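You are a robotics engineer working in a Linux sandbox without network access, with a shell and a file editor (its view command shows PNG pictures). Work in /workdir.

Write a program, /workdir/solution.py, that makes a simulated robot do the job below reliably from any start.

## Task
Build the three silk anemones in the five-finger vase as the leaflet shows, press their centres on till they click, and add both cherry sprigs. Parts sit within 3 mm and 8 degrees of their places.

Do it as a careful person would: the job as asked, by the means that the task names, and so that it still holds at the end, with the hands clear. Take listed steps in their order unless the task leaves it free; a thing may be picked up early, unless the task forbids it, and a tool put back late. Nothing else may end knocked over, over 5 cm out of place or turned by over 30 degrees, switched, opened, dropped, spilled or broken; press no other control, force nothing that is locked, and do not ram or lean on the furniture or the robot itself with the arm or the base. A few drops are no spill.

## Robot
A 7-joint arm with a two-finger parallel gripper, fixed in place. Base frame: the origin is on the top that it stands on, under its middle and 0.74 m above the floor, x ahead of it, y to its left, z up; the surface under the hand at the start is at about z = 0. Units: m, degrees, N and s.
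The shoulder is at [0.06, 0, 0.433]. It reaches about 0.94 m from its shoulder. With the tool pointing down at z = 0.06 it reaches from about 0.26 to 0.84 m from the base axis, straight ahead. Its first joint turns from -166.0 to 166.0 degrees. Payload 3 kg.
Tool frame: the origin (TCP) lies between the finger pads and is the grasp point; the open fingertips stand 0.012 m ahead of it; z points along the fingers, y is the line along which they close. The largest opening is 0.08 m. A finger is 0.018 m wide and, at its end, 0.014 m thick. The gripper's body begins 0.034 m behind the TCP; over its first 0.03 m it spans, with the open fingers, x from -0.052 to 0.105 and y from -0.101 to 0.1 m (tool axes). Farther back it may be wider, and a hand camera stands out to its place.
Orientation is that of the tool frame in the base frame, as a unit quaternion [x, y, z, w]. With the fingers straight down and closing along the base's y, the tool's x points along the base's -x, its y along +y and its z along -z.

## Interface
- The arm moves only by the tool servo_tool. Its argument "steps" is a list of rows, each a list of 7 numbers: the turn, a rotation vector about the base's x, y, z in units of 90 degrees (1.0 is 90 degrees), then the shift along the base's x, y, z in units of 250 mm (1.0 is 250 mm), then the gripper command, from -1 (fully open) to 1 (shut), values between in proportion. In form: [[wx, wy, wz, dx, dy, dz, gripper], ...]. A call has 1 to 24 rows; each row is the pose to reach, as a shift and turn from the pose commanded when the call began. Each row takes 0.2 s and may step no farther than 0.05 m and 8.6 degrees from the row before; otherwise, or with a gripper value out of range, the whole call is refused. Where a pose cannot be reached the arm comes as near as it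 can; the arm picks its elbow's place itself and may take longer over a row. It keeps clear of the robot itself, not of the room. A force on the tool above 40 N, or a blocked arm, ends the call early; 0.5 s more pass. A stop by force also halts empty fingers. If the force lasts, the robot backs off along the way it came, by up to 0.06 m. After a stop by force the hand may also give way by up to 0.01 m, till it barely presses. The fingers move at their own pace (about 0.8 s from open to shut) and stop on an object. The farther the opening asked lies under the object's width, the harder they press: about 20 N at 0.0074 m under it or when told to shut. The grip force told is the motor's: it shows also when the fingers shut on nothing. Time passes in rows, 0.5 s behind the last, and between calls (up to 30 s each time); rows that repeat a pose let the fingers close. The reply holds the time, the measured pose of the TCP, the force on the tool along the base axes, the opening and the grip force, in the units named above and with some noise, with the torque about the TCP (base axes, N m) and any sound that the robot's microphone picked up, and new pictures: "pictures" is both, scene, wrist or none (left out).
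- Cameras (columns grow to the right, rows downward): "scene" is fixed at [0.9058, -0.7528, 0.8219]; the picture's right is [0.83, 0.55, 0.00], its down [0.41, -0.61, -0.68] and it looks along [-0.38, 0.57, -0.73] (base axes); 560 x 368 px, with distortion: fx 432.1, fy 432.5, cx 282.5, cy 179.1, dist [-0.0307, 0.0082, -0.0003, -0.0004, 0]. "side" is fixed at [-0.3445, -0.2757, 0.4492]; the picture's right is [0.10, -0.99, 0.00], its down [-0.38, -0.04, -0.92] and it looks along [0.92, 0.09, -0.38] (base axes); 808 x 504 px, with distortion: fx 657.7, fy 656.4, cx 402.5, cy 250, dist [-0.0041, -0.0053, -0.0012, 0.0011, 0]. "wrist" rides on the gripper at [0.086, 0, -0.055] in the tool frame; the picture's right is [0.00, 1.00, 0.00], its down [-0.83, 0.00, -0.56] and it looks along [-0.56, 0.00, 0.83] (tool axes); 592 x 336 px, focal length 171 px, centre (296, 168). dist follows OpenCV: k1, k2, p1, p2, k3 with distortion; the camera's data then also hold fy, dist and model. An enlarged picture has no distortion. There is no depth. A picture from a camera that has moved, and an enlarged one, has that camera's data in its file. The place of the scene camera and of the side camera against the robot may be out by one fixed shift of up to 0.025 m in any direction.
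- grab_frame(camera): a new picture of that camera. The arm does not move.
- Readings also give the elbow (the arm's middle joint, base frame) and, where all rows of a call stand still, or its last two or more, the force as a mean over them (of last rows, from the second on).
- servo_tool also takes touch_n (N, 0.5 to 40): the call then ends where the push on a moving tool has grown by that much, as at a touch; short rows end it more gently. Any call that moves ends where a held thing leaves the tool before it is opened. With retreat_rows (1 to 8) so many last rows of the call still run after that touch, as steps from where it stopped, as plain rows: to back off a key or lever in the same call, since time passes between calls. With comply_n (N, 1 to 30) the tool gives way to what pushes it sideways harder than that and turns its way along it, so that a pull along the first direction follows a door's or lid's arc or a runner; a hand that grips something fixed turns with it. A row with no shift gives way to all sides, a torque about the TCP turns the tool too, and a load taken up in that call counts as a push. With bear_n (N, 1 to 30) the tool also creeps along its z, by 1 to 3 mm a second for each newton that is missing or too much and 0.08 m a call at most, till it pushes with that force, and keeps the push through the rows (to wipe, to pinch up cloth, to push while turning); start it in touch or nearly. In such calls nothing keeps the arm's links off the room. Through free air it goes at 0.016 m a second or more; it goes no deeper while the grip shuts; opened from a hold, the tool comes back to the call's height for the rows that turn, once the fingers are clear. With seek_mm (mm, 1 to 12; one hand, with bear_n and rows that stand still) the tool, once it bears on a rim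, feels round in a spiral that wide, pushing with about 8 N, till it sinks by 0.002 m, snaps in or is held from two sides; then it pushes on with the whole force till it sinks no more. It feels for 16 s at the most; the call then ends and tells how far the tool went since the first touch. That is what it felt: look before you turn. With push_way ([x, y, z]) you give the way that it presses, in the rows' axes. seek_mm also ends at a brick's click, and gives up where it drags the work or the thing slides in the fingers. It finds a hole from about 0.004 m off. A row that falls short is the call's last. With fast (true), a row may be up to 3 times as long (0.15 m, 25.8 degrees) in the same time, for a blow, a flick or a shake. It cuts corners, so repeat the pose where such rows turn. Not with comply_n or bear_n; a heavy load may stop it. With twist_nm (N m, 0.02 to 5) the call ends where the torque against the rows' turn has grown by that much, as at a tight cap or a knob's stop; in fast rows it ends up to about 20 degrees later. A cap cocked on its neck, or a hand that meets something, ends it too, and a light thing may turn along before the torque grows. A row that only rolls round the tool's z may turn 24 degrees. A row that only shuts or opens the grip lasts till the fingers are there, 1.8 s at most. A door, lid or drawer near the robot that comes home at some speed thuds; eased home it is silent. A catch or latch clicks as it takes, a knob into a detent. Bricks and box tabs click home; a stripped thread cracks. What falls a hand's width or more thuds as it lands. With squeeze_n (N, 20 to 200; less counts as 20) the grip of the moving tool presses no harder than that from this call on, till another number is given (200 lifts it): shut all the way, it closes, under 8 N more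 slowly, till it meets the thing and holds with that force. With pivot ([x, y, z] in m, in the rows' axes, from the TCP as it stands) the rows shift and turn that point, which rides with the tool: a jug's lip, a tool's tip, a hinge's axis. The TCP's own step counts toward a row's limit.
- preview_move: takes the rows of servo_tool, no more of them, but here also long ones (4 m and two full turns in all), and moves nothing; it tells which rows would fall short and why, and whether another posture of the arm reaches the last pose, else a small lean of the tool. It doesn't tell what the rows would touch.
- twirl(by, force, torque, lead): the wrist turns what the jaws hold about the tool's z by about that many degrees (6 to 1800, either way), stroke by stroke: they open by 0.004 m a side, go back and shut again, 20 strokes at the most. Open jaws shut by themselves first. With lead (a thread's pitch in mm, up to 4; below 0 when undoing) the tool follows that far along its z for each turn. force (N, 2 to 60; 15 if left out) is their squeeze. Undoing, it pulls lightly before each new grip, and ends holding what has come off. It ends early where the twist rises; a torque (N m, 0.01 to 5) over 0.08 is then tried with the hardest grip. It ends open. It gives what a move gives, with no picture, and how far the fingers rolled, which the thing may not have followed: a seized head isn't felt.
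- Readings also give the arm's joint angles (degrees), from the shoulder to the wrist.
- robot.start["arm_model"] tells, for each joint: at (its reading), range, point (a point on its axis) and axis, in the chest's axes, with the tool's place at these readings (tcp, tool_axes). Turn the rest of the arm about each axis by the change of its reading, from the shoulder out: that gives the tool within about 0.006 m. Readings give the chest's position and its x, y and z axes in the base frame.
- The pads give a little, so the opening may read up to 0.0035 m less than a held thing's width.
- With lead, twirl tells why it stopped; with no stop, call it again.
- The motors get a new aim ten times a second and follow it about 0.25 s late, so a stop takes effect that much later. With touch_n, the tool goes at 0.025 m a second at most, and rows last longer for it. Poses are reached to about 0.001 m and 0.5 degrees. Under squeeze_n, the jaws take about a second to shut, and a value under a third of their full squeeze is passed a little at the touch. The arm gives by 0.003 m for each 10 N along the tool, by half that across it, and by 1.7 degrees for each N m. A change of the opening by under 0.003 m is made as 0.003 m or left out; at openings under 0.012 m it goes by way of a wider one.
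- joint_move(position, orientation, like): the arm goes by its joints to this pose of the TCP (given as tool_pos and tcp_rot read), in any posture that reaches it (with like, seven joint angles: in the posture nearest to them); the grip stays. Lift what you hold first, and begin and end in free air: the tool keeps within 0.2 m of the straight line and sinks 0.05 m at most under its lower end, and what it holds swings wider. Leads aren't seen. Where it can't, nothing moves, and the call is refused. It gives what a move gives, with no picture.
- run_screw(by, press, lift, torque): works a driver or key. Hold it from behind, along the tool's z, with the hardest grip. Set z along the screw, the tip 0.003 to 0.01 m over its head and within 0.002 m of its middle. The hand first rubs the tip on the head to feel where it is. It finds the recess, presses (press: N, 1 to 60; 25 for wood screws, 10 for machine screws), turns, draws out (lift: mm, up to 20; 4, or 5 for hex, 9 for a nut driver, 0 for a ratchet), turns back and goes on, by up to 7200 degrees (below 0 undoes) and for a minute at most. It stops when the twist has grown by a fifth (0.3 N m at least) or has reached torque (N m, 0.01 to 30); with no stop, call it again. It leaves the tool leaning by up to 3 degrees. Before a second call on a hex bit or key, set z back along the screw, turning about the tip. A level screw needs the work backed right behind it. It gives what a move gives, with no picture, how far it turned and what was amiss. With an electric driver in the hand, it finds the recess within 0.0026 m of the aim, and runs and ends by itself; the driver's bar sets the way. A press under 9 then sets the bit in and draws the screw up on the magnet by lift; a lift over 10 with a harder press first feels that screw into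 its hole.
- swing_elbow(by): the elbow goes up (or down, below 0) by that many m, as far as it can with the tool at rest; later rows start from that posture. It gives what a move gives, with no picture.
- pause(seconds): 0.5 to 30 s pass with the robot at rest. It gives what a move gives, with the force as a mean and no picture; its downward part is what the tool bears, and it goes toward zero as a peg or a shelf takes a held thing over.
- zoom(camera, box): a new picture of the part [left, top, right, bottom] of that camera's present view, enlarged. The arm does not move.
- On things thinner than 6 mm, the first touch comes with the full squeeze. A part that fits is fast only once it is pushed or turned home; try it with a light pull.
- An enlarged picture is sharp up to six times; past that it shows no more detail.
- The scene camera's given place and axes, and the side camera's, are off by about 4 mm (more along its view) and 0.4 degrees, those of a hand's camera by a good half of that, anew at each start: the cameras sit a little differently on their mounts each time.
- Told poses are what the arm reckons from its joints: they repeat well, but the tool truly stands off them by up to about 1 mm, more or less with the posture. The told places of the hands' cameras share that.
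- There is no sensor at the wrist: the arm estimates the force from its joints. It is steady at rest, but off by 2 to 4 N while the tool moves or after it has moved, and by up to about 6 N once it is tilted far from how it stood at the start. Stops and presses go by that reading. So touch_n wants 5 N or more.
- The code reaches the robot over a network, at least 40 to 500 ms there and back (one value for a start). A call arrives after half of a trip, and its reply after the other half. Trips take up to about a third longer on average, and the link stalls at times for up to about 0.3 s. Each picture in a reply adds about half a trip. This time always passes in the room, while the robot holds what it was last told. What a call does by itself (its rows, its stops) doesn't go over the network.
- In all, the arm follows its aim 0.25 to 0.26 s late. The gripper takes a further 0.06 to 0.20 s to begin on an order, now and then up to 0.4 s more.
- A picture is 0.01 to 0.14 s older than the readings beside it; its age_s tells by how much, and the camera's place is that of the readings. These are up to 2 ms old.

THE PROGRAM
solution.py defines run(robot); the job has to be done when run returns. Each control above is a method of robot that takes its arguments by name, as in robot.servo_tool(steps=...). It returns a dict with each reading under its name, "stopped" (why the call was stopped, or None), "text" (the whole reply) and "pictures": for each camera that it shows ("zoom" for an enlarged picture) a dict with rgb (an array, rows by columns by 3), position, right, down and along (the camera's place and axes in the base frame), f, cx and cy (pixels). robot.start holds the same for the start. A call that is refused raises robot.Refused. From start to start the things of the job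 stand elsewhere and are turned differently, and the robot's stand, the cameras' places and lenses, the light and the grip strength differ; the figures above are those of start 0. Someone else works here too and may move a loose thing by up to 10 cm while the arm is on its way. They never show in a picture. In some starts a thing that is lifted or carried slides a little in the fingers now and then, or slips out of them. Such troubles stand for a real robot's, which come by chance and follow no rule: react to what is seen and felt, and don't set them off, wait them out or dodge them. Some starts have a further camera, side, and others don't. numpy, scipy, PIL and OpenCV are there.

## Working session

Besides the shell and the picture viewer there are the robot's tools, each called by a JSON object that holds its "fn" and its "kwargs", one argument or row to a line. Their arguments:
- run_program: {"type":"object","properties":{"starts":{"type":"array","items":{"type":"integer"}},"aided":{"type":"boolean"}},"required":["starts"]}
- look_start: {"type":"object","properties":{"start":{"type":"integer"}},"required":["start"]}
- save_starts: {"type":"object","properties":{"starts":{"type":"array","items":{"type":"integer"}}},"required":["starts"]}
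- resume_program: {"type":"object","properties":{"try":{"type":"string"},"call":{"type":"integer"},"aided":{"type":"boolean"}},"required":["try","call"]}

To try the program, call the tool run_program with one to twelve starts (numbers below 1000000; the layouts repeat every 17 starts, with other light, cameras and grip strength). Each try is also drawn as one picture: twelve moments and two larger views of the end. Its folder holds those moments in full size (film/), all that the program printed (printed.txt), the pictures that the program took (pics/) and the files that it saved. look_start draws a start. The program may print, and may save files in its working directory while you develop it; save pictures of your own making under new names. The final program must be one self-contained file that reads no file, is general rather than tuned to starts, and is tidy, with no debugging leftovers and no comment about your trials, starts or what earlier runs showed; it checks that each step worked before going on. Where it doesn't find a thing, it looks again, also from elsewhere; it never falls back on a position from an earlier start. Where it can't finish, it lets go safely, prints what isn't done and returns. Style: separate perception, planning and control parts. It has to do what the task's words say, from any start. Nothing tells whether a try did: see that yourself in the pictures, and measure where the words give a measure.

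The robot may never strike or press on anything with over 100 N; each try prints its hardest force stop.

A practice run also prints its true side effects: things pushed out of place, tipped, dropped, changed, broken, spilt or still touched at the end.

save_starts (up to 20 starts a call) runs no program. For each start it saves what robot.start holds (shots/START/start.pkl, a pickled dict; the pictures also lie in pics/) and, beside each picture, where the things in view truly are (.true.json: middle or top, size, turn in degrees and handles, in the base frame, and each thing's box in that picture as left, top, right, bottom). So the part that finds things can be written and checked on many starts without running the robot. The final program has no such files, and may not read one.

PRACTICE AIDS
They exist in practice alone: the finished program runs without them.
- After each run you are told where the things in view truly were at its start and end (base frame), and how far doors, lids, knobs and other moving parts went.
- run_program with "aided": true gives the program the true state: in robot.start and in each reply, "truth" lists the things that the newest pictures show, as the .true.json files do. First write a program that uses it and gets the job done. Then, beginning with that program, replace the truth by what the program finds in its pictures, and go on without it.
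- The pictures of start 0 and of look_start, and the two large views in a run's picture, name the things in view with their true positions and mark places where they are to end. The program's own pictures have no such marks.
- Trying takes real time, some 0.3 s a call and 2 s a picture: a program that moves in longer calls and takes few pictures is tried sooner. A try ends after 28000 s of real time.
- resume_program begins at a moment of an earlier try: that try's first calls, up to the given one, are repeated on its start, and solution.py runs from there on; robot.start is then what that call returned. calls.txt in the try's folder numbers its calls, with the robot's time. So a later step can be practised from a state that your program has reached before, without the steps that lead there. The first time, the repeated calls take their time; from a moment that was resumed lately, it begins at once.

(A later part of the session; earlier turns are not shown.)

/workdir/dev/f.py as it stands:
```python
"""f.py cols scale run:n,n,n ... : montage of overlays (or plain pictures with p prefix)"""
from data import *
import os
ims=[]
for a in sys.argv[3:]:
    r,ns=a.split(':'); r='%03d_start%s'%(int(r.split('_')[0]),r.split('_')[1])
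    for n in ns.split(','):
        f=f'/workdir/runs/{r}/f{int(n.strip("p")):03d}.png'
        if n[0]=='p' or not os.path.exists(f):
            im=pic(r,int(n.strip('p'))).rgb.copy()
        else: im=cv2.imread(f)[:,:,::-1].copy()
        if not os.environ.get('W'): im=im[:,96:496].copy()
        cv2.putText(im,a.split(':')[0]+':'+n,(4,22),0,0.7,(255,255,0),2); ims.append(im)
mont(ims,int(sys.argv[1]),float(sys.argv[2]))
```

{"fn": "run_program", "kwargs": {
  "starts": [85,86,87,88,89,90,91,92,93,94,95,96],
  "aided": true
}}

```text
start 85: the program ran to its end; ended at 765 s after 501 calls; force stops 0; side effects: none; picture: runs/047_start85/film.png
truly, at the start (base frame, m): five-finger vase middle [0.414, -0.091, 0.04], turned 113.0 degrees; short flower stem middle [0.116, -0.239, 0.065], turned -5.0 degrees; calyx middle [0.28, -0.115, 0.005], turned -140.0 degrees; large petal ring middle [0.663, -0.184, 0.009], turned -86.0 degrees; small petal ring middle [0.807, -0.299, 0.008], turned -158.0 degrees; long flower stem middle [0.247, -0.25, 0.083], turned -5.0 degrees; calyx middle [0.473, -0.255, 0.005], turned -57.0 degrees; large petal ring middle [0.787, -0.162, 0.009], turned 142.0 degrees; small petal ring middle [0.585, -0.229, 0.008], turned 93.0 degrees; short flower stem middle [0.16, -0.243, 0.065], turned -5.0 degrees; calyx middle [0.35, -0.257, 0.005], turned 139.0 degrees; large petal ring middle [0.692, -0.359, 0.009], turned 139.0 degrees; small petal ring middle [0.496, -0.336, 0.008], turned 37.0 degrees; cherry blossom sprig middle [0.291, -0.254, 0.063], turned -5.0 degrees; cherry blossom sprig middle [0.203, -0.247, 0.063], turned -5.0 degrees; flower centre middle [0.53, -0.238, 0.01], turned 74.0 degrees
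truly, at the end (base frame, m): five-finger vase middle [0.414, -0.091, 0.04], turned 113.0 degrees; short flower stem middle [0.378, -0.005, 0.106], turned 52.0 degrees; calyx middle [0.454, -0.186, 0.142], turned -130.0 degrees; large petal ring middle [0.455, -0.19, 0.156], turned -106.0 degrees; small petal ring middle [0.455, -0.19, 0.158], turned 141.0 degrees; long flower stem middle [0.414, -0.091, 0.126], turned 17.0 degrees; calyx middle [0.374, 0.006, 0.142], turned -63.0 degrees; large petal ring middle [0.414, -0.091, 0.196], turned 133.0 degrees; small petal ring middle [0.414, -0.091, 0.199], turned 92.0 degrees; short flower stem middle [0.45, -0.176, 0.106], turned 6.0 degrees; calyx middle [0.414, -0.091, 0.182], turned 122.0 degrees; large petal ring middle [0.372, 0.009, 0.155], turned 151.0 degrees; small petal ring middle [0.372, 0.01, 0.158], turned 101.0 degrees; cherry blossom sprig middle [0.432, -0.133, 0.105], turned -67.0 degrees; cherry blossom sprig middle [0.396, -0.048, 0.105], turned 166.0 degrees; flower centre middle [0.371, 0.011, 0.165], turned 116.0 degrees
Done: three anemones and two sprigs stand in the vase.

start 86: the program ran to its end; ended at 740 s after 565 calls; force stops 0; side effects: none; picture: runs/047_start86/film.png
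truly, at the start (base frame, m): five-finger vase middle [0.527, -0.178, 0.04], turned 122.0 degrees; short flower stem middle [0.84, -0.119, 0.065], turned 180.0 degrees; calyx middle [0.826, -0.023, 0.005], turned 94.0 degrees; large petal ring middle [0.206, -0.119, 0.009], turned 138.0 degrees; small petal ring middle [0.374, 0.048, 0.008], turned 127.0 degrees; long flower stem middle [0.708, -0.119, 0.083], turned 180.0 degrees; calyx middle [0.82, -0.178, 0.005], turned 41.0 degrees; large petal ring middle [0.197, 0.006, 0.009], turned -102.0 degrees; small petal ring middle [0.552, 0.063, 0.008], turned -147.0 degrees; short flower stem middle [0.796, -0.119, 0.065], turned 180.0 degrees; calyx middle [0.562, -0.024, 0.005], turned -31.0 degrees; large petal ring middle [0.327, -0.071, 0.009], turned -178.0 degrees; small petal ring middle [0.291, 0.007, 0.008], turned -23.0 degrees; cherry blossom sprig middle [0.664, -0.119, 0.063], turned 180.0 degrees; cherry blossom sprig middle [0.752, -0.119, 0.063], turned 180.0 degrees; flower centre middle [0.783, 0.047, 0.01], turned -27.0 degrees
truly, at the end (base frame, m): five-finger vase middle [0.527, -0.178, 0.04], turned 122.0 degrees; short flower stem middle [0.478, -0.099, 0.106], turned -117.0 degrees; calyx middle [0.472, -0.089, 0.142], turned 101.0 degrees; large petal ring middle [0.583, -0.269, 0.156], turned -42.0 degrees; small petal ring middle [0.584, -0.27, 0.158], turned 87.0 degrees; long flower stem middle [0.527, -0.178, 0.126], turned 135.0 degrees; calyx middle [0.528, -0.178, 0.182], turned -40.0 degrees; large petal ring middle [0.527, -0.178, 0.196], turned 138.0 degrees; small petal ring middle [0.527, -0.177, 0.199], turned 144.0 degrees; short flower stem middle [0.576, -0.256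, 0.106], turned 134.0 degrees; calyx middle [0.581, -0.266, 0.142], turned -51.0 degrees; large petal ring middle [0.47, -0.086, 0.155], turned 123.0 degrees; small petal ring middle [0.47, -0.086, 0.158], turned -86.0 degrees; cherry blossom sprig middle [0.552, -0.217, 0.105], turned 151.0 degrees; cherry blossom sprig middle [0.502, -0.139, 0.105], turned -27.0 degrees; flower centre middle [0.469, -0.084, 0.165], turned -48.0 degrees
Done: three anemones and two sprigs stand in the vase.

start 87: the program ran to its end; ended at 645 s after 493 calls; force stops 0; side effects: none; picture: runs/047_start87/film.png
truly, at the start (base frame, m): five-finger vase middle [0.394, -0.279, 0.04], turned -91.0 degrees; short flower stem middle [0.103, -0.203, 0.065], turned -3.0 degrees; calyx middle [0.229, -0.283, 0.005], turned 49.0 degrees; large petal ring middle [0.532, -0.12, 0.009], turned -122.0 degrees; small petal ring middle [0.597, -0.25, 0.008], turned 172.0 degrees; long flower stem middle [0.235, -0.21, 0.083], turned -3.0 degrees; calyx middle [0.13, -0.344, 0.005], turned -156.0 degrees; large petal ring middle [0.726, -0.169, 0.009], turned -130.0 degrees; small petal ring middle [0.732, -0.269, 0.008], turned -138.0 degrees; short flower stem middle [0.147, -0.205, 0.065], turned -3.0 degrees; calyx middle [0.185, -0.002, 0.005], turned 78.0 degrees; large petal ring middle [0.407, -0.093, 0.009], turned 93.0 degrees; small petal ring middle [0.515, -0.341, 0.008], turned 140.0 degrees; cherry blossom sprig middle [0.279, -0.212, 0.063], turned -3.0 degrees; cherry blossom sprig middle [0.191, -0.208, 0.063], turned -3.0 degrees; flower centre middle [0.49, -0.239, 0.01], turned -149.0 degrees
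truly, at the end (base frame, m): five-finger vase middle [0.394, -0.279, 0.04], turned -91.0 degrees; short flower stem middle [0.396, -0.186, 0.106], turned 33.0 degrees; calyx middle [0.396, -0.175, 0.142], turned 44.0 degrees; large petal ring middle [0.392, -0.387, 0.155], turned -162.0 degrees; small petal ring middle [0.392, -0.388, 0.158], turned 145.0 degrees; long flower stem middle [0.394, -0.279, 0.126], turned -22.0 degrees; calyx middle [0.392, -0.383, 0.142], turned -145.0 degrees; large petal ring middle [0.394, -0.279, 0.196], turned 160.0 degrees; small petal ring middle [0.394, -0.279, 0.199], turned -149.0 degrees; short flower stem middle [0.392, -0.372, 0.106], turned -30.0 degrees; calyx middle [0.394, -0.278, 0.182], turned 38.0 degrees; large petal ring middle [0.396, -0.171, 0.155], turned -126.0 degrees; small petal ring middle [0.396, -0.17, 0.158], turned 89.0 degrees; cherry blossom sprig middle [0.393, -0.325, 0.105], turned -38.0 degrees; cherry blossom sprig middle [0.395, -0.233, 0.105], turned 125.0 degrees; flower centre middle [0.394, -0.279, 0.206], turned -169.0 degrees
Done: three anemones and two sprigs stand in the vase.

start 88: the program ran to its end; ended at 822 s after 561 calls; force stops 0; side effects: none; picture: runs/047_start88/film.png
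truly, at the start (base frame, m): five-finger vase middle [0.451, -0.011, 0.04], turned 95.0 degrees; short flower stem middle [0.177, -0.204, 0.065], turned 20.0 degrees; calyx middle [0.298, -0.323, 0.005], turned -109.0 degrees; large petal ring middle [0.776, -0.167, 0.009], turned -113.0 degrees; small petal ring middle [0.55, -0.08, 0.008], turned 34.0 degrees; long flower stem middle [0.301, -0.159, 0.083], turned 20.0 degrees; calyx middle [0.349, -0.073, 0.005], turned 171.0 degrees; large petal ring middle [0.551, -0.211, 0.009], turned -157.0 degrees; small petal ring middle [0.424, -0.167, 0.008], turned 7.0 degrees; short flower stem middle [0.218, -0.189, 0.065], turned 20.0 degrees; calyx middle [0.207, -0.267, 0.005], turned -12.0 degrees; large petal ring middle [0.387, -0.312, 0.009], turned -149.0 degrees; small petal ring middle [0.637, -0.308, 0.008], turned -49.0 degrees; cherry blossom sprig middle [0.342, -0.144, 0.063], turned 20.0 degrees; cherry blossom sprig middle [0.259, -0.174, 0.063], turned 20.0 degrees; flower centre middle [0.326, 0.001, 0.01], turned -124.0 degrees
truly, at the end (base frame, m): five-finger vase middle [0.473, 0.071, 0.04], turned 93.0 degrees; short flower stem middle [0.468, 0.163, 0.106], turned -35.0 degrees; calyx middle [0.48, -0.034, 0.142], turned -53.0 degrees; large petal ring middle [0.48, -0.038, 0.155], turned -155.0 degrees; small petal ring middle [0.48, -0.038, 0.158], turned 137.0 degrees; long flower stem middle [0.473, 0.071, 0.126], turned 29.0 degrees; calyx middle [0.473, 0.071, 0.182], turned 139.0 degrees; large petal ring middle [0.474, 0.071, 0.196], turned -150.0 degrees; small petal ring middle [0.473, 0.071, 0.199], turned 112.0 degrees; short flower stem middle [0.479, -0.022, 0.106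], turned 32.0 degrees; calyx middle [0.467, 0.174, 0.142], turned -49.0 degrees; large petal ring middle [0.467, 0.178, 0.156], turned -156.0 degrees; small petal ring middle [0.467, 0.178, 0.159], turned 115.0 degrees; cherry blossom sprig middle [0.476, 0.025, 0.105], turned -62.0 degrees; cherry blossom sprig middle [0.471, 0.117, 0.105], turned 93.0 degrees; flower centre middle [0.48, -0.04, 0.165], turned -85.0 degrees
Done: three anemones and two sprigs stand in the vase.

start 89: the program ran to its end; ended at 927 s after 648 calls; force stops 0; side effects: none; picture: runs/047_start89/film.png
truly, at the start (base frame, m): five-finger vase middle [0.524, 0.069, 0.04], turned -89.0 degrees; short flower stem middle [0.234, 0.014, 0.065], turned 0.0 degrees; calyx middle [0.334, 0.136, 0.005], turned -132.0 degrees; large petal ring middle [0.53, -0.134, 0.009], turned 62.0 degrees; small petal ring middle [0.797, 0.07, 0.008], turned -19.0 degrees; long flower stem middle [0.366, 0.014, 0.083], turned 0.0 degrees; calyx middle [0.401, -0.047, 0.005], turned 44.0 degrees; large petal ring middle [0.741, -0.072, 0.009], turned -73.0 degrees; small petal ring middle [0.635, -0.186, 0.008], turned -16.0 degrees; short flower stem middle [0.278, 0.014, 0.065], turned 0.0 degrees; calyx middle [0.242, -0.127, 0.005], turned 87.0 degrees; large petal ring middle [0.884, -0.168, 0.009], turned -155.0 degrees; small petal ring middle [0.866, 0.02, 0.008], turned -88.0 degrees; cherry blossom sprig middle [0.41, 0.014, 0.063], turned 0.0 degrees; cherry blossom sprig middle [0.322, 0.014, 0.063], turned 0.0 degrees; flower centre middle [0.391, -0.098, 0.01], turned 17.0 degrees
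truly, at the end (base frame, m): five-finger vase middle [0.524, 0.069, 0.04], turned -89.0 degrees; short flower stem middle [0.522, 0.162, 0.106], turned -28.0 degrees; large petal ring middle [0.525, -0.039, 0.155], turned 48.0 degrees; small petal ring middle [0.525, -0.039, 0.158], turned -50.0 degrees; long flower stem middle [0.523, 0.069, 0.126], turned -27.0 degrees; calyx middle [0.523, 0.069, 0.182], turned -36.0 degrees; large petal ring middle [0.523, 0.069, 0.196], turned -72.0 degrees; small petal ring middle [0.523, 0.069, 0.199], turned -65.0 degrees; short flower stem middle [0.525, -0.023, 0.106], turned 5.0 degrees; calyx middle [0.522, 0.174, 0.142], turned 120.0 degrees; large petal ring middle [0.522, 0.178, 0.155], turned -96.0 degrees; small petal ring middle [0.521, 0.179, 0.158], turned 166.0 degrees; cherry blossom sprig middle [0.524, 0.023, 0.105], turned -117.0 degrees; cherry blossom sprig middle [0.523, 0.115, 0.106], turned 71.0 degrees; flower centre middle [0.525, -0.041, 0.165], turned -69.0 degrees; flower centre middle [0.522, 0.18, 0.165], turned 164.0 degrees
Done: three anemones and two sprigs stand in the vase.

start 90: the program ran to its end; ended at 785 s after 519 calls; force stops 0; side effects: none; picture: runs/047_start90/film.png
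truly, at the start (base frame, m): five-finger vase middle [0.572, 0.391, 0.04], turned -49.0 degrees; short flower stem middle [0.181, 0.083, 0.065], turned 30.0 degrees; calyx middle [0.318, 0.044, 0.005], turned 102.0 degrees; large petal ring middle [0.689, 0.421, 0.009], turned -98.0 degrees; small petal ring middle [0.686, 0.248, 0.008], turned -158.0 degrees; long flower stem middle [0.296, 0.148, 0.083], turned 30.0 degrees; calyx middle [0.44, 0.047, 0.005], turned -94.0 degrees; large petal ring middle [0.579, 0.541, 0.009], turned -59.0 degrees; small petal ring middle [0.338, 0.278, 0.008], turned 43.0 degrees; short flower stem middle [0.22, 0.104, 0.065], turned 30.0 degrees; calyx middle [0.299, 0.334, 0.005], turned -136.0 degrees; large petal ring middle [0.61, 0.2, 0.009], turned 40.0 degrees; small petal ring middle [0.782, 0.344, 0.008], turned 53.0 degrees; cherry blossom sprig middle [0.334, 0.169, 0.063], turned 30.0 degrees; cherry blossom sprig middle [0.258, 0.126, 0.063], turned 30.0 degrees; flower centre middle [0.327, -0.09, 0.01], turned -104.0 degrees
truly, at the end (base frame, m): five-finger vase middle [0.572, 0.391, 0.04], turned -49.0 degrees; short flower stem middle [0.511, 0.46, 0.106], turned 29.0 degrees; calyx middle [0.572, 0.39, 0.182], turned 121.0 degrees; large petal ring middle [0.644, 0.31, 0.155], turned -138.0 degrees; small petal ring middle [0.644, 0.309, 0.158], turned -136.0 degrees; long flower stem middle [0.572, 0.391, 0.126], turned 47.0 degrees; calyx middle [0.504, 0.469, 0.142], turned -22.0 degrees; large petal ring middle [0.571, 0.391, 0.196], turned -102.0 degrees; small petal ring middle [0.572, 0.39, 0.199], turned 22.0 degrees; short flower stem middle [0.633, 0.321, 0.106], turned 101.0 degrees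; calyx middle [0.64, 0.312, 0.142], turned 178.0 degrees; large petal ring middle [0.501, 0.471, 0.156], turned 89.0 degrees; small petal ring middle [0.5, 0.472, 0.158], turned 134.0 degrees; cherry blossom sprig middle [0.603, 0.356, 0.105], turned 11.0 degrees; cherry blossom sprig middle [0.541, 0.426, 0.105], turned 101.0 degrees; flower centre middle [0.5, 0.473, 0.165], turned -97.0 degrees
Done: three anemones and two sprigs stand in the vase.

start 91: the program ran to its end; ended at 671 s after 500 calls; force stops 0; side effects: none; picture: runs/047_start91/film.png
truly, at the start (base frame, m): five-finger vase middle [0.36, -0.308, 0.04], turned -93.0 degrees; short flower stem middle [-0.067, -0.206, 0.065], turned 7.0 degrees; calyx middle [0.306, -0.057, 0.005], turned -26.0 degrees; large petal ring middle [0.62, -0.384, 0.009], turned 157.0 degrees; small petal ring middle [0.702, -0.188, 0.008], turned 69.0 degrees; long flower stem middle [0.064, -0.189, 0.083], turned 7.0 degrees; calyx middle [-0.16, -0.267, 0.005], turned -148.0 degrees; large petal ring middle [0.557, -0.27, 0.009], turned -47.0 degrees; small petal ring middle [0.202, -0.333, 0.008], turned -43.0 degrees; short flower stem middle [-0.023, -0.2, 0.065], turned 7.0 degrees; calyx middle [0.129, -0.357, 0.005], turned 97.0 degrees; large petal ring middle [0.196, -0.216, 0.009], turned -28.0 degrees; small petal ring middle [0.759, -0.309, 0.008], turned -6.0 degrees; cherry blossom sprig middle [0.108, -0.183, 0.063], turned 7.0 degrees; cherry blossom sprig middle [0.021, -0.194, 0.063], turned 7.0 degrees; flower centre middle [0.186, -0.085, 0.01], turned 162.0 degrees
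truly, at the end (base frame, m): five-finger vase middle [0.36, -0.308, 0.04], turned -93.0 degrees; short flower stem middle [0.355, -0.401, 0.106], turned 86.0 degrees; calyx middle [0.361, -0.308, 0.182], turned -47.0 degrees; large petal ring middle [0.354, -0.416, 0.155], turned 119.0 degrees; small petal ring middle [0.354, -0.417, 0.158], turned 20.0 degrees; long flower stem middle [0.36, -0.308, 0.126], turned 37.0 degrees; calyx middle [0.366, -0.204, 0.142], turned -132.0 degrees; large petal ring middle [0.36, -0.308, 0.196], turned -179.0 degrees; small petal ring middle [0.36, -0.308, 0.199], turned -43.0 degrees; short flower stem middle [0.365, -0.216, 0.106], turned 87.0 degrees; calyx middle [0.354, -0.412, 0.142], turned 125.0 degrees; large petal ring middle [0.366, -0.2, 0.155], turned -47.0 degrees; small petal ring middle [0.366, -0.199, 0.158], turned 23.0 degrees; cherry blossom sprig middle [0.363, -0.262, 0.105], turned 147.0 degrees; cherry blossom sprig middle [0.357, -0.354, 0.106], turned 36.0 degrees; flower centre middle [0.36, -0.308, 0.206], turned 124.0 degrees
Done: three anemones and two sprigs stand in the vase.

start 92: the program ran to its end; ended at 686 s after 476 calls; force stops 0; side effects: none; picture: runs/047_start92/film.png
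truly, at the start (base frame, m): five-finger vase middle [0.379, -0.204, 0.04], turned 11.0 degrees; short flower stem middle [0.028, -0.207, 0.065], turned 5.0 degrees; calyx middle [0.217, -0.377, 0.005], turned 62.0 degrees; large petal ring middle [0.55, -0.301, 0.009], turned 158.0 degrees; small petal ring middle [0.43, -0.317, 0.008], turned -92.0 degrees; long flower stem middle [0.159, -0.195, 0.083], turned 5.0 degrees; calyx middle [0.532, -0.215, 0.005], turned 90.0 degrees; large petal ring middle [0.819, -0.333, 0.009], turned 98.0 degrees; small petal ring middle [0.709, -0.339, 0.008], turned -122.0 degrees; short flower stem middle [0.071, -0.203, 0.065], turned 5.0 degrees; calyx middle [0.228, -0.303, 0.005], turned -101.0 degrees; large petal ring middle [0.456, -0.09, 0.009], turned -132.0 degrees; small petal ring middle [0.673, -0.132, 0.008], turned 64.0 degrees; cherry blossom sprig middle [0.203, -0.191, 0.063], turned 5.0 degrees; cherry blossom sprig middle [0.115, -0.199, 0.063], turned 5.0 degrees; flower centre middle [0.234, -0.064, 0.01], turned 138.0 degrees
truly, at the end (base frame, m): five-finger vase middle [0.379, -0.204, 0.04], turned 11.0 degrees; short flower stem middle [0.288, -0.222, 0.106], turned 101.0 degrees; calyx middle [0.48, -0.185, 0.142], turned 94.0 degrees; large petal ring middle [0.273, -0.224, 0.155], turned 158.0 degrees; small petal ring middle [0.272, -0.225, 0.158], turned -57.0 degrees; long flower stem middle [0.379, -0.204, 0.126], turned 25.0 degrees; calyx middle [0.277, -0.224, 0.142], turned 68.0 degrees; large petal ring middle [0.379, -0.204, 0.196], turned -72.0 degrees; small petal ring middle [0.379, -0.204, 0.199], turned -136.0 degrees; short flower stem middle [0.47, -0.187, 0.106], turned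 116.0 degrees; calyx middle [0.379, -0.204, 0.182], turned -101.0 degrees; large petal ring middle [0.484, -0.184, 0.156], turned -130.0 degrees; small petal ring middle [0.485, -0.184, 0.158], turned 58.0 degrees; cherry blossom sprig middle [0.424, -0.195, 0.105], turned 131.0 degrees; cherry blossom sprig middle [0.333, -0.213, 0.105], turned -50.0 degrees; flower centre middle [0.379, -0.204, 0.206], turned 108.0 degrees
Done: three anemones and two sprigs stand in the vase.

start 93: the program ran to its end; ended at 807 s after 547 calls; force stops 0; side effects: none; picture: runs/047_start93/film.png
truly, at the start (base frame, m): five-finger vase middle [0.46, -0.08, 0.04], turned 13.0 degrees; short flower stem middle [0.186, 0.076, 0.065], turned -10.0 degrees; calyx middle [0.308, -0.212, 0.005], turned -22.0 degrees; large petal ring middle [0.696, -0.239, 0.009], turned -39.0 degrees; small petal ring middle [0.648, -0.141, 0.008], turned -94.0 degrees; long flower stem middle [0.316, 0.053, 0.083], turned -10.0 degrees; calyx middle [0.102, -0.146, 0.005], turned -22.0 degrees; large petal ring middle [0.644, -0.022, 0.009], turned 116.0 degrees; small petal ring middle [0.59, -0.227, 0.008], turned -52.0 degrees; short flower stem middle [0.23, 0.068, 0.065], turned -10.0 degrees; calyx middle [0.185, -0.189, 0.005], turned 167.0 degrees; large petal ring middle [0.456, -0.24, 0.009], turned 122.0 degrees; small petal ring middle [0.794, -0.255, 0.008], turned -44.0 degrees; cherry blossom sprig middle [0.359, 0.045, 0.063], turned -10.0 degrees; cherry blossom sprig middle [0.273, 0.061, 0.063], turned -10.0 degrees; flower centre middle [0.375, -0.174, 0.01], turned -166.0 degrees
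truly, at the end (base frame, m): five-finger vase middle [0.46, -0.08, 0.04], turned 13.0 degrees; short flower stem middle [0.55, -0.059, 0.106], turned -62.0 degrees; calyx middle [0.561, -0.056, 0.142], turned 17.0 degrees; large petal ring middle [0.355, -0.105, 0.155], turned -86.0 degrees; small petal ring middle [0.354, -0.106, 0.158], turned -113.0 degrees; long flower stem middle [0.46, -0.08, 0.126], turned -20.0 degrees; calyx middle [0.359, -0.105, 0.142], turned 29.0 degrees; large petal ring middle [0.46, -0.08, 0.196], turned 116.0 degrees; small petal ring middle [0.461, -0.08, 0.199], turned -28.0 degrees; short flower stem middle [0.37, -0.102, 0.106], turned -48.0 degrees; calyx middle [0.46, -0.081, 0.182], turned -111.0 degrees; large petal ring middle [0.564, -0.055, 0.156], turned 111.0 degrees; small petal ring middle [0.565, -0.055, 0.158], turned -16.0 degrees; cherry blossom sprig middle [0.416, -0.091, 0.106], turned 144.0 degrees; cherry blossom sprig middle [0.505, -0.07, 0.105], turned -47.0 degrees; flower centre middle [0.567, -0.055, 0.165], turned -115.0 degrees
Done: three anemones and two sprigs stand in the vase.

start 94: the program ran to its end; ended at 1462 s after 987 calls; force stops 0; side effects: none; picture: runs/047_start94/film.png
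truly, at the start (base frame, m): five-finger vase middle [0.439, -0.241, 0.04], turned -9.0 degrees; short flower stem middle [0.092, -0.161, 0.065], turned -1.0 degrees; calyx middle [0.285, -0.36, 0.005], turned 35.0 degrees; large petal ring middle [0.672, -0.285, 0.009], turned 131.0 degrees; small petal ring middle [0.796, -0.104, 0.008], turned 151.0 degrees; long flower stem middle [0.224, -0.163, 0.083], turned -1.0 degrees; calyx middle [0.284, -0.303, 0.005], turned 5.0 degrees; large petal ring middle [0.79, -0.262, 0.009], turned -111.0 degrees; small petal ring middle [0.576, -0.402, 0.008], turned -72.0 degrees; short flower stem middle [0.136, -0.161, 0.065], turned -1.0 degrees; calyx middle [0.339, -0.116, 0.005], turned 26.0 degrees; large petal ring middle [0.393, -0.367, 0.009], turned -87.0 degrees; small petal ring middle [0.423, -0.075, 0.008], turned -43.0 degrees; cherry blossom sprig middle [0.268, -0.164, 0.063], turned -1.0 degrees; cherry blossom sprig middle [0.18, -0.162, 0.063], turned -1.0 degrees; flower centre middle [0.233, -0.03, 0.01], turned -40.0 degrees
truly, at the end (base frame, m): five-finger vase middle [0.439, -0.241, 0.04], turned -9.0 degrees; short flower stem middle [0.53, -0.256, 0.106], turned 51.0 degrees; calyx middle [0.336, -0.225, 0.142], turned 95.0 degrees; large petal ring middle [0.546, -0.258, 0.155], turned 117.0 degrees; small petal ring middle [0.546, -0.258, 0.158], turned 135.0 degrees; long flower stem middle [0.393, -0.318, 0.026], turned 49.0 degrees; calyx middle [0.542, -0.258, 0.142], turned 46.0 degrees; large petal ring middle [0.266, -0.329, 0.009], turned 55.0 degrees; small petal ring middle [0.655, -0.16, 0.008], turned 172.0 degrees; short flower stem middle [0.347, -0.226, 0.106], turned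 9.0 degrees; calyx middle [0.271, -0.208, 0.012], turned -63.0 degrees; large petal ring middle [0.333, -0.224, 0.156], turned -48.0 degrees; small petal ring middle [0.332, -0.224, 0.158], turned -67.0 degrees; cherry blossom sprig middle [0.393, -0.234, 0.105], turned 51.0 degrees; cherry blossom sprig middle [0.484, -0.249, 0.105], turned 21.0 degrees; flower centre middle [0.233, -0.03, 0.01], turned -40.0 degrees
Not done: the white small ring for tube 3: the vase isn't where it was.
Not done: the centre for tube 3: the part under it is lacking.

start 95: the program ran to its end; ended at 611 s after 484 calls; force stops 0; side effects: none; picture: runs/047_start95/film.png
truly, at the start (base frame, m): five-finger vase middle [0.484, -0.325, 0.04], turned -4.0 degrees; short flower stem middle [0.076, -0.246, 0.065], turned 12.0 degrees; calyx middle [0.338, -0.371, 0.005], turned -2.0 degrees; large petal ring middle [0.658, -0.273, 0.009], turned -142.0 degrees; small petal ring middle [0.677, -0.129, 0.008], turned -82.0 degrees; long flower stem middle [0.205, -0.219, 0.083], turned 12.0 degrees; calyx middle [0.036, -0.309, 0.005], turned 66.0 degrees; large petal ring middle [0.782, -0.306, 0.009], turned 91.0 degrees; small petal ring middle [0.872, -0.162, 0.008], turned 174.0 degrees; short flower stem middle [0.119, -0.237, 0.065], turned 12.0 degrees; calyx middle [0.239, -0.344, 0.005], turned 27.0 degrees; large petal ring middle [0.539, -0.142, 0.009], turned 56.0 degrees; small petal ring middle [0.695, -0.375, 0.008], turned 29.0 degrees; cherry blossom sprig middle [0.248, -0.21, 0.063], turned 12.0 degrees; cherry blossom sprig middle [0.162, -0.228, 0.063], turned 12.0 degrees; flower centre middle [0.444, -0.248, 0.01], turned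 -46.0 degrees
truly, at the end (base frame, m): five-finger vase middle [0.484, -0.325, 0.04], turned -4.0 degrees; short flower stem middle [0.577, -0.332, 0.106], turned 74.0 degrees; calyx middle [0.484, -0.326, 0.182], turned 48.0 degrees; large petal ring middle [0.591, -0.333, 0.156], turned 175.0 degrees; small petal ring middle [0.592, -0.333, 0.158], turned -81.0 degrees; long flower stem middle [0.484, -0.325, 0.126], turned 33.0 degrees; calyx middle [0.381, -0.318, 0.142], turned 92.0 degrees; large petal ring middle [0.484, -0.325, 0.196], turned 105.0 degrees; small petal ring middle [0.484, -0.325, 0.199], turned -78.0 degrees; short flower stem middle [0.392, -0.319, 0.106], turned 91.0 degrees; calyx middle [0.588, -0.333, 0.142], turned 57.0 degrees; large petal ring middle [0.377, -0.318, 0.155], turned 58.0 degrees; small petal ring middle [0.376, -0.317, 0.158], turned 28.0 degrees; cherry blossom sprig middle [0.531, -0.329, 0.105], turned 28.0 degrees; cherry blossom sprig middle [0.439, -0.322, 0.106], turned -104.0 degrees; flower centre middle [0.484, -0.325, 0.206], turned -26.0 degrees
Done: three anemones and two sprigs stand in the vase.

start 96: the program ran to its end; ended at 797 s after 552 calls; force stops 0; side effects: none; picture: runs/047_start96/film.png
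truly, at the start (base frame, m): five-finger vase middle [0.374, -0.292, 0.04], turned 168.0 degrees; short flower stem middle [0.153, -0.191, 0.065], turned 0.0 degrees; calyx middle [0.095, -0.279, 0.005], turned -75.0 degrees; large petal ring middle [0.753, -0.262, 0.009], turned 31.0 degrees; small petal ring middle [0.776, -0.405, 0.008], turned -158.0 degrees; long flower stem middle [0.285, -0.192, 0.083], turned 0.0 degrees; calyx middle [0.205, -0.257, 0.005], turned -62.0 degrees; large petal ring middle [0.641, -0.284, 0.009], turned 137.0 degrees; small petal ring middle [0.514, -0.404, 0.008], turned 149.0 degrees; short flower stem middle [0.197, -0.192, 0.065], turned 0.0 degrees; calyx middle [0.169, -0.386, 0.005], turned -54.0 degrees; large petal ring middle [0.52, -0.098, 0.009], turned 62.0 degrees; small petal ring middle [0.624, -0.191, 0.008], turned -138.0 degrees; cherry blossom sprig middle [0.329, -0.192, 0.063], turned 0.0 degrees; cherry blossom sprig middle [0.241, -0.192, 0.063], turned 0.0 degrees; flower centre middle [0.149, -0.269, 0.01], turned 140.0 degrees
truly, at the end (base frame, m): five-finger vase middle [0.374, -0.292, 0.04], turned 168.0 degrees; short flower stem middle [0.284, -0.273, 0.106], turned 13.0 degrees; calyx middle [0.272, -0.271, 0.142], turned -38.0 degrees; large petal ring middle [0.479, -0.315, 0.155], turned 22.0 degrees; small petal ring middle [0.48, -0.315, 0.158], turned -124.0 degrees; long flower stem middle [0.374, -0.292, 0.126], turned -87.0 degrees; calyx middle [0.374, -0.293, 0.182], turned -12.0 degrees; large petal ring middle [0.374, -0.293, 0.196], turned 7.0 degrees; small petal ring middle [0.374, -0.292, 0.199], turned 160.0 degrees; short flower stem middle [0.465, -0.312, 0.106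], turned -37.0 degrees; calyx middle [0.476, -0.314, 0.142], turned -29.0 degrees; large petal ring middle [0.269, -0.27, 0.155], turned -135.0 degrees; small petal ring middle [0.268, -0.27, 0.158], turned 46.0 degrees; cherry blossom sprig middle [0.419, -0.302, 0.105], turned 108.0 degrees; cherry blossom sprig middle [0.329, -0.283, 0.105], turned 48.0 degrees; flower centre middle [0.267, -0.269, 0.165], turned -139.0 degrees
Done: three anemones and two sprigs stand in the vase.
```

```bash
cd /workdir; python3 dev/rep.py 47 | cut -c1-700
```

```text
047_start85  
  2 small ring white: [335] sees_home false; [336] release Missing the white small ring isn't where it should be;
  4 centre dark: [378] pick Missing the centre isn't where it should be; [378] find dark centre [ 0.53 -0.24 0.01]; [386] FALLEN centre (array([ 585.29, -320.15, 10.15]), array([0., 0., 1.])) 0.57;
  low: m[109]0.04
047_start86  
  2 large ring white: [234] pick Missing the white large ring isn't where it should be; [234] find white large ring [0.2 0.01 0.01]; [245] FALLEN large ring (array([196.44, 6.46, 9. ]), array([0., 0., 1.])) 0.77; [253] pick Missing the white large ring isn't where it should be; [253] find white large ring [0.2 0.01 0.01]; [262] FALLEN large ring (array([196.74, 6.47, 9. ]), array([0., 0., 1.])) 0.77; [274] set_down white large ring; [288] find white large ring [ 0.5 -0.34 0.01]; [302] FALLEN large ring (array([ 496.22, -341.99, 9. ]), array([0., 0., 1.])) 0.88;
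  4 centre dark: [478] posture off [ 51. 0. -64. 158. -45. 15. 80.] [-61. -0. 61. 0. 1. 0. -1.];
  low: m[69]0.18 m[75]0.18
047_start87  
  0 short stem green: [62] slid 5.0 w 4.7 held [57.77 0.22 92.78] [-0.53 0. -0.84];
  4 short stem green: [94] slid 5.6 w 5.0 held [73.89 0.29 80.58] [-0.67 0. -0.74];
  4 large ring blue: [221] posture off [ -63. 0. 37. 162. -20. 17. -100.] [ 33. -0. -33. 0. 0. -0. -0.];
  low: pin<m_entry[59]0.42
047_start88  
  : [22] locate_vase false;
  4 short stem green: [111] slid 5.5 w 4.8 held [57.92 -0.34 92.21] [-0.54 0. -0.84];
  0 small ring red: [313] release false; [313] place Trouble the red small ring doesn't go on; [313] set_down red small ring; [321] find red small ring [ 0.59 -0.15 0.01]; [329] FALLEN small ring (array([ 588.48, -150.22, 8. ]), array([0., 0., 1.])) 0.96;
  low: vase<locate_vase[7, 8, 9, 10]0.05
047_start89  
  4 small ring blue: [303] ~ heard: thud | stopped: the held thing left the tool F [ 1. -1.5 1.7]; [304] check_hold Missing the blue small ring isn't where it should be; [304] find blue small ring [0.82 0.02 0.16]; [312] FALLEN small ring (array([812.1 , -11.03, 8. ]), array([-0., -0., -1.])) 0.96; [324] set_down blue small ring; [324] posture off [-13. 74. 5. 55. 32. 77. -48.] [ -0. 2. 1. -1. 4. -13. 92.]; [325] ~ stopped: the held thing left the tool F [ 1.6 -1.5 3.1]; [326] check_hold Missing the blue small ring isn't where it should be; [326] find blue small ring [ 0.8 -0.02 0.06]; [334] FALLEN small ring (array([801.92, -25.06, 8. ]), array([-0., -0., -1.])) 0.9; [346] set_down blue sma
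  2 small ring white: [407] slid 6.6 w 42.2 held [-0.3 2. 19.26] [-0.01 -0.14 -0.99]; [421] check_hold Missing the white small ring isn't where it should be; [425] sees_home false; [425] find white small ring [0.52 0.07 0.24]; [435] FALLEN small ring None 0.3; [442] ~ heard: thud | stopped: the held thing left the tool F [ 1.8 -2. 1.2]; [442] reach false; [445] FALLEN small ring None 0.3; [452] FALLEN small ring None 0.3; [452] look_again !!; [472] FALLEN small ring (array([342.18, 94.84, 8. ]), array([0., 0., 1.])) 0.94;
  low: <genexpr>[116]0.24
047_start90  
  : [36] set_down red large ring; [44] find red large ring [0.48 0.27 0.01]; [52] FALLEN large ring (array([482.62, 270.5 , 9. ]), array([0., 0., 1.])) 0.92;
  low: mouth<m_entry[35]0.37 sits_home<sees_home[111]0.44
047_start91  
  0 short stem green: [60] slid 5.2 w 4.8 held [58.11 -0.4 91.8 ] [-0.54 0. -0.84];
  4 short stem green: [91] slid 4.5 w 4.8 held [57.45 -0.49 92.54] [-0.53 0. -0.85];
  3 sprig pink: [480] slid 4.5 w 17.7 held [75.77 0.83 85.66] [-0.67 -0. -0.75]; [492] sees_home false; [493] release Missing the sprig isn't where it should be;
  low: pin<m_entry[118]0.43
047_start92  
  0 short stem green: [63] slid 5.0 w 4.7 held [73.02 0.5 81.57] [-0.66 -0. -0.75];
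  4 short stem green: [91] slid 5.5 w 4.5 held [73.23 0.25 80.12] [-0.67 -0. -0.74];
  low: pin<m_entry[80]0.42
047_start93  
  : [38] set_down calyx; [45] find green calyx [0.54 0.06 0.01]; [53] FALLEN calyx (array([540.38, 56.51, 5. ]), array([0., 0., 1.])) 0.94;
  1 sprig pink: [496] still_holds false; [497] insert false;
  3 sprig pink: [539] sees_home false; [540] release Missing the sprig isn't where it should be;
  low: mouth<m_entry[35]0.40 pin<m_entry[108]0.41 still_held[116]0.38
047_start94  
  2 small ring white: [353] check_hold Missing the white small ring isn't where it should be; [356] ~ heard: thud F [ 0.5 3.4 -0.7]; [357] sees_home false; [357] find white small ring [ 0.44 -0.24 0.24]; [370] FALLEN small ring None 0.3; [376] FALLEN small ring None 0.3; [381] FALLEN small ring None 0.3; [381] look_again !!; [400] FALLEN small ring None 0.3; [407] FALLEN small ring None 0.3; [416] FALLEN small ring None 0.3; [416] look_again !!; [442] FALLEN small ring None 0.3; [451] FALLEN small ring None 0.3; [451] find white small ring None; [451] look_again !!; [474] FALLEN small ring None 0.3; [480] FALLEN small ring None 0.3; [482] posture off [ -6. 9. -18. 165. 5. -2. 12.] [-15. -21.
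  0 centre dark: [872] slid 4.1 w 15.3 held [ 2.51 0.23 22.86] [-0.1 -0.02 -0.99];
  low: sits_home<sees_home[98, 99]0.08 pin<m_entry[153]0.00 pin<m_entry[155]0.01 pin<m_entry[165]0.03 pin<m_entry[167]0.00 pin<m_entry[178]0.01 pin<m_entry[180]0.03 pin<m_entry[193]0.01 pin<m_entry[196]0.31 <genexpr>[197]0.25 <genexpr>[197]0.29 sits_home<sees_home[198]0.14 sits_home<sees_home[199, 200]0.07 pin<m_entry[208]0.08 pin<m_entry[210]0.07 pin<m_entry[229]0.06 pin<m_entry[231]0.01 pin<m_entry[241]0.04 pin<m_entry[244]0.07 pin<m_entry[254]0.02 pin<m_entry[256]0.03 pin<m_entry[266]0.00 pin<m_entry[268]0.01 pin<m_entry[278]0.01 pin<m_entry[280]0.00
047_start95  
  0 short stem green: [61] slid 4.5 w 5.0 held [57.46 -0.23 93.17] [-0.53 -0. -0.85];
  4 short stem green: [87] slid 5.2 w 5.0 held [57.68 -0.74 92.73] [-0.53 -0. -0.85];
047_start96  
  2 long stem green: [37] ~ stopped in row 6: the held thing left the tool F [-0.7 -0.3 -2. ]; [38] check_hold Missing the long stem isn't where it should be; [38] find green long stem [ 0.28 -0.19 0.05]; [43] pick Missing the long stem isn't where it should be; [43] find green long stem [ 0.29 -0.19 0.08]; [49] pick Missing the long stem isn't where it should be; [49] find green long stem [ 0.29 -0.19 0.08]; [55] pick Missing the long stem isn't where it should be; [55] find green long stem [ 0.29 -0.19 0.08]; [61] pick Missing the long stem isn't where it should be; [61] find green long stem [ 0.29 -0.19 0.08]; [67] pick Missing the long stem isn't where it should be; [67] find green long 
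  0 short stem green: [111] slid 5.0 w 4.8 held [57.57 -0.56 92.31] [-0.53 0.01 -0.85];
  4 short stem green: [138] slid 6.5 w 4.9 held [58.59 -1.07 92.09] [-0.54 0.01 -0.84];
  4 calyx green: [181] pick Missing the calyx isn't where it should be; [181] find green calyx [ 0.1 -0.28 0.01]; [189] FALLEN calyx (array([ 56.75, -221.36, 5. ]), array([0., 0., 1.])) 0.93;
  3 sprig pink: [551] ~ out of reach, approached as far as the arm can: row 2 (row 2: the arm would meet the rob;
  low: m[15]0.25 m[17]0.28 m[19]0.25 m[21]0.27 m[23]0.22 m[56]0.10
```

```bash
cd /workdir/runs; sl(){ awk -v a=$2 -v b=$3 -F'[][]' '$2>=a && $2<=b' $1/log.txt | grep -v fit_fallen | sed 's/array//g; s/  */ /g' | cut -c1-200; }; sl 047_start94 325 357; echo; sl 047_start89 291 425
```

```text
[327] fit sits_home<sees_home [90] sup 0.97 vis 0.63 [-0.42 -0.09 0.15] [-0.86 -1.08 0. ]
[327] SEAT blue small ring 0.15 1.4 0.97
[327] do_step 2 small ring white cpu 64
[327] pick white small ring [ 575.46 -401.25 0. ] pitch -10 cost 0.14 q [-36. 56. -2. 87. 6. 47. 8.]
[331] fit fit_part<measure [91] sup 0.80 vis 1.00 [-0.73 0.02 -0.01] [0. 0. 0.]
[334] fit fit_part<measure [92] sup 0.79 vis 1.00 [-0.07 0.11 -0.04] [0. 0. 0.]
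[337] pick -> w 44.6 held [-3.93 0.12 21.39] [ 0.18 -0. -0.98]
[340] fit fit_part<fit_held [93] sup 0.74 vis 1.00 [-0.39 0.27 0.14] [-0.43 0.23 0. ]
[340] measure_held -> 0.8 w 44.6 held [-4.23 0.55 21.55] [ 0.17 -0.01 -0.99]
[341] fit fit_pin<measure_entry [94] sup 0.70 vis 1.30 [-0.47 -0.06 -0.01] [-0.01 0.12 0. ]
[346] fit fit_part<still_held [95] sup 0.75 vis 1.00 [ 0.03 -0.08 -0.18] [-0.07 0.03 0. ]
[347] DEPTH white small ring 2 4.7 5.0
[348] fit fit_part<still_held [96] sup 0.79 vis 1.00 [-0.18 0.16 -0.21] [-0.07 -0.03 0. ]
[350] fit fit_part<<genexpr> [97] sup 0.78 vis 1.00 [ 0.26 -3.46 5.99] [-1.87 -0.11 0. ]
[350] fit fit_part<<genexpr> [97] sup 0.78 vis 1.00 [ 0.23 -3.08 -1.17] [-1.8 0.21 0. ]
[350] CLING [ 0.1 -3.5 6.2] [-0.1 -0.4 7.3] 0.78
[353] !! check_hold Missing the white small ring isn't where it should be
[356] ~ heard: thud F [ 0.5 3.4 -0.7]
[357] fit sits_home<sees_home [98, 99] sup 0.08 vis 0.74 [-1.03 2.56 -1. ] [-1.05 -0.45 0. ] [0.13 0.04]
[357] SEAT white small ring -1.0 1.1 0.08
[357] !! sees_home false
[357] find !! white small ring [ 0.44 -0.24 0.24]

[293] fit sits_home<sees_home [82] sup 0.98 vis 0.60 [ 0.31 -0.03 0.1 ] [ 0.7 -0.11 0. ]
[293] SEAT red small ring 0.1 0.7 0.98
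[293] do_step 4 small ring blue cpu 58
[293] pick blue small ring [866.26 19.41 0. ] pitch -20 cost 0.13 q [ 0. 71. 1. 67. -4. 22. -176.]
[296] fit fit_part<measure [83] sup 0.97 vis 1.00 [-0.07 0.28 -0.01] [0. 0. 0.]
[299] fit fit_part<measure [84] sup 0.96 vis 1.00 [ 0.08 0.14 -0.03] [0. 0. 0.]
[302] pick -> w 44.6 held [-7.44 0.21 21.6 ] [ 0.34 0. -0.94]
[303] ~ heard: thud | stopped: the held thing left the tool; the commanded pose is now the measured one F [ 1. -1.5 1.7]
[304] !! check_hold Missing the blue small ring isn't where it should be
[304] find !! blue small ring [0.82 0.02 0.16]
[308] examine [813.41 -11.93 0. ]
[312] FALLEN small ring (([812.1 , -11.03, 8. ]), ([-0., -0., -1.])) 0.96
[312] find -> True
[312] pick blue small ring [812.1 -11.03 16. ] pitch 135 cost 1.10 q [-16. 76. 10. 56. 42. 59. 60.]
[315] fit fit_part<measure [89] sup 0.96 vis 1.00 [ 0.37 0.5 -0.04] [0. 0. 0.]
[318] fit fit_part<measure [90] sup 0.94 vis 1.00 [-0.3 -0.32 -0.1 ] [0. 0. 0.]
[324] pick -> w 41.6 held [ 1.19 -0.31 1.1 ] [-0.71 -0. 0.71]
[324] set_down !! blue small ring
[324] posture off [-13. 74. 5. 55. 32. 77. -48.] [ -0. 2. 1. -1. 4. -13. 92.]
[325] ~ stopped: the held thing left the tool; the commanded pose is now the measured one F [ 1.6 -1.5 3.1]
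[326] !! check_hold Missing the blue small ring isn't where it should be
[326] find !! blue small ring [ 0.8 -0.02 0.06]
[330] examine [799.62 -24.94 0. ]
[334] FALLEN small ring (([801.92, -25.06, 8. ]), ([-0., -0., -1.])) 0.9
[334] find -> True
[334] pick blue small ring [801.92 -25.06 16. ] pitch 135 cost 1.27 q [-14. 74. 2. 59. 50. 61. 56.]
[337] fit fit_part<measure [95] sup 0.93 vis 1.00 [ 0.19 0.34 -0.01] [0. 0. 0.]
[340] fit fit_part<measure [96] sup 0.91 vis 1.00 [ 0.08 -0.21 -0.15] [0. 0. 0.]
[346] pick -> w 43.2 held [1.31 0.7 1.12] [-0.71 -0. 0.71]
[346] set_down !! blue small ring
[354] find !! blue small ring [ 0.68 -0.03 0.04]
[358] examine [701.48 -34.77 0. ]
[362] FALLEN small ring (([701.46, -37.1 , 8. ]), ([0., 0., 1.])) 0.97
[362] find -> True
[362] pick blue small ring [701.46 -37.1 -0. ] pitch 10 cost 0.11 q [ -9. 52. 4. 98. 12. 34. -116.]
[365] fit fit_part<measure [101] sup 0.97 vis 1.00 [ 0.36 -0.48 0.01] [0. 0. 0.]
[368] fit fit_part<measure [102] sup 0.93 vis 0.70 [ 0.05 -0.28 -0.06] [0. 0. 0.]
[371] pick -> w 42.9 held [ 4.25 -0.23 21.44] [-0.17 0. -0.98]
[375] fit fit_part<fit_held [103] sup 0.85 vis 0.68 [-0.3 0.02 0.17] [0.07 0.19 0. ]
[375] measure_held -> 0.4 w 42.9 held [ 4.02 -0.24 21.59] [-0.18 0. -0.98]
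[376] fit fit_pin<measure_entry [104] sup 0.75 vis 1.24 [ 1.11 -0.73 -0.16] [0.17 0.07 0. ]
[383] fit fit_part<still_held [105] sup 0.89 vis 0.74 [-0.22 -0.12 -0.37] [ 0.14 -0.67 0. ]
[384] DEPTH blue small ring 4 5.2 5.0
[385] fit fit_part<still_held [106] sup 0.90 vis 0.74 [-0.26 -0.38 -0.51] [ 0.15 -0.62 0. ]
[387] fit fit_part<<genexpr> [107] sup 0.71 vis 0.74 [0.37 0.09 0.32] [0.97 0.91 0. ]
[387] fit fit_part<<genexpr> [107] sup 0.70 vis 0.75 [ 0.15 0.19 -6.32] [0.89 1.2 0. ]
[387] CLING [0.4 0.1 0.3] [ 0. -0.1 6.7] 0.71
[390] fit sits_home<sees_home [108] sup 0.98 vis 0.55 [-0.23 0.03 1.12] [-1.39 -0.17 0. ]
[390] SEAT blue small ring 1.12 1.4 0.98
[390] do_step 2 small ring white cpu 73
[390] pick white small ring [ 634.75 -186.38 0. ] pitch -0 cost 0.41 q [ -18. 47. -0. 110. 0. 24. -108.]
[395] fit fit_part<measure [109] sup 0.87 vis 1.00 [-0.72 0.4 -0.03] [0. 0. 0.]
[398] fit fit_part<measure [110] sup 0.83 vis 0.89 [ 0.43 -0.14 -0.01] [0. 0. 0.]
[404] pick -> w 42.2 held [-0.05 -0.04 20.55] [-0. -0. -1.]
[407] fit fit_part<fit_held [111] sup 0.46 vis 0.89 [-0.61 0.69 -0.54] [-2.9 -1.06 0. ]
[407] !! slid 6.6 w 42.2 held [-0.3 2. 19.26] [-0.01 -0.14 -0.99]
[409] fit fit_part<fit_held [112] sup 0.77 vis 0.85 [ 0.62 -0.09 0.2 ] [0.05 0.19 0. ]
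[409] measure_held -> 0.8 w 42.2 held [ 0.39 1.89 19.47] [-0.01 -0.14 -0.99]
[410] fit fit_pin<measure_entry [113] sup 0.78 vis 1.25 [-0.09 -0.13 -0.05] [ 0.11 -0. 0. ]
[414] fit fit_part<still_held [114] sup 0.73 vis 0.86 [-0.26 0.36 -0.37] [-0.08 -0.61 0. ]
[415] DEPTH white small ring 2 4.0 5.0
[416] fit fit_part<still_held [115] sup 0.81 vis 0.86 [ 0.03 0.04 -0.18] [ 0.07 -0.56 0. ]
[418] fit fit_part<<genexpr> [116] sup 0.24 vis 1.00 [-0.44 -0.96 -6.85] [ 3.08 -0.54 0. ]
[418] fit fit_part<<genexpr> [116] sup 0.77 vis 0.86 [-0.06 -3.43 0.54] [-0.43 -0.46 0. ]
[418] CLING [ 0.7 -3.6 8.2] [ 0.8 -0.1 7.7] 0.77
[421] !! check_hold Missing the white small ring isn't where it should be
[425] fit sits_home<sees_home [117, 118] sup 0.81 vis 0.66 [-0.33 0.15 -4.91] [-0.67 -1.06 0. ] [0.76 0.86]
[425] SEAT white small ring -4.91 1.3 0.81
[425] !! sees_home false
[425] find !! white small ring [0.52 0.07 0.24]
```

```bash
cd /workdir/dev; W=1 python3 f.py 3 0.62 47_94:p96,p97,p98 47_89:p115,p116,p117
```

```text
(no output)
```

View /workdir/dev/m.png

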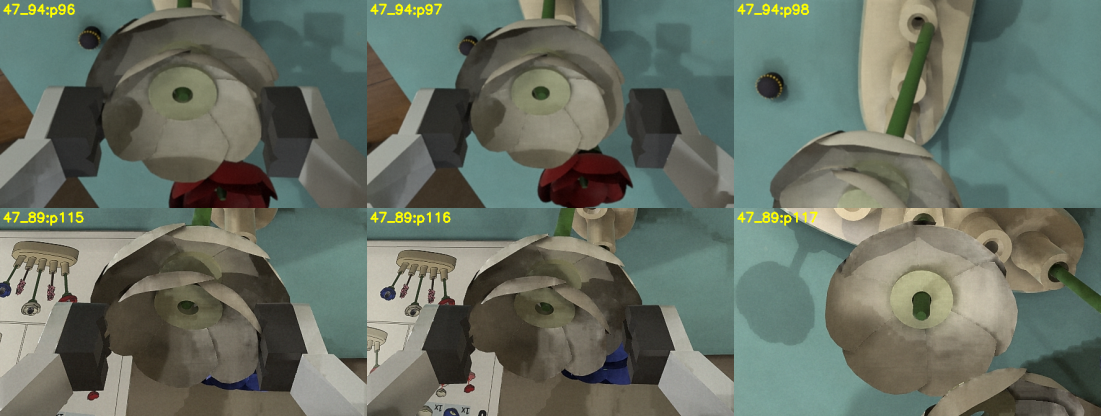

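```bash
cd /workdir/runs; for d in 035* 036* 037* 038* 039*; do echo $d; grep -v '~' $d/log.txt | sed 's/array//g; s/  */ /g' | cut -c1-200 | head -24; done
```

```text
035_start21
[3] held 1 42.8 [-1.7 -0.6 -1.3]
[5] 0.047 2 46.800000000000004 [-1.6 -0.6 -0.9]
[7] 0.051 3 50.8 [-1.5 -0.5 -1.1]
[9] 0.055 4 54.800000000000004 [-1.7 -0.6 -1.2]
[11] 0.061 5 60.900000000000006 [-1.6 -0.3 -0.7]
[13] 0.07 6 69.7 [-1.7 -0.5 -0.9]
[15] 0.08 7 79.8 [-1.4 -0.3 -1. ]
[17] up 8 79.8 [-2.6 0.3 -1.8]
[19] up 9 79.8 [-0.6 0. -2.3]
036_start21
[2] 26.3
037_start21
[2] [797. 70. 8.] [797.1 68.9 21.3]
[8] asked 0.05 (50.4, 0.0)
[9] asked 0.047 (47.300000000000004, 0.1)
[10] asked 0.044 (44.3, 0.0)
[11] asked 0.041 (43.7, 8.2)
[12] asked 0.038 (43.5, 15.7)
[13] asked 0.035 (43.0, 25.5)
[14] asked 0.0 (43.0, 25.8)
[15] moved [ 2. -8. 2.]
038_start21
[99] 8N 43.7:1 44.1:0 44.9:1 44.9:1 44.1:1 43.5:10 44.5:8 ! 44.5:1 45.1:1
[186] 14N 44.7:0 43.5:1 43.9:0 44.9:0 44.9:0 44.1:1 43.0:1 44.1:1 44.9:2
[266] 26N 44.7:1 43.5:1 43.5:0 44.3:0 44.7:0 44.3:1 42.8:0 43.9:1 44.7:0
[351] 26N high 44.5:1 43.7:0 43.0:0 44.3:1 44.7:1 44.3:1 42.8:1 43.9:0 44.5:0
[435] 26N low 44.5:0 43.7:0 43.0:0 44.1:0 44.7:1 44.3:1 43.0:0 43.9:0 44.7:1
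039_start21
[95] 0.0065
[188] 0.008
[284] 0.009
[444] 0.01 16/44.1/10.3:8 22/44.3/10.2:7 34/44.1/9.8:7 ! 41/42.8/10.2:9 ! 44/43.3/10.0:9 ! ! 56/44.1/10.1:7 59/44.3/10.2:8 69/44.5/10.0:7 !
[541] 0.011 25/44.5/11.0:8
[635] 0.012
```

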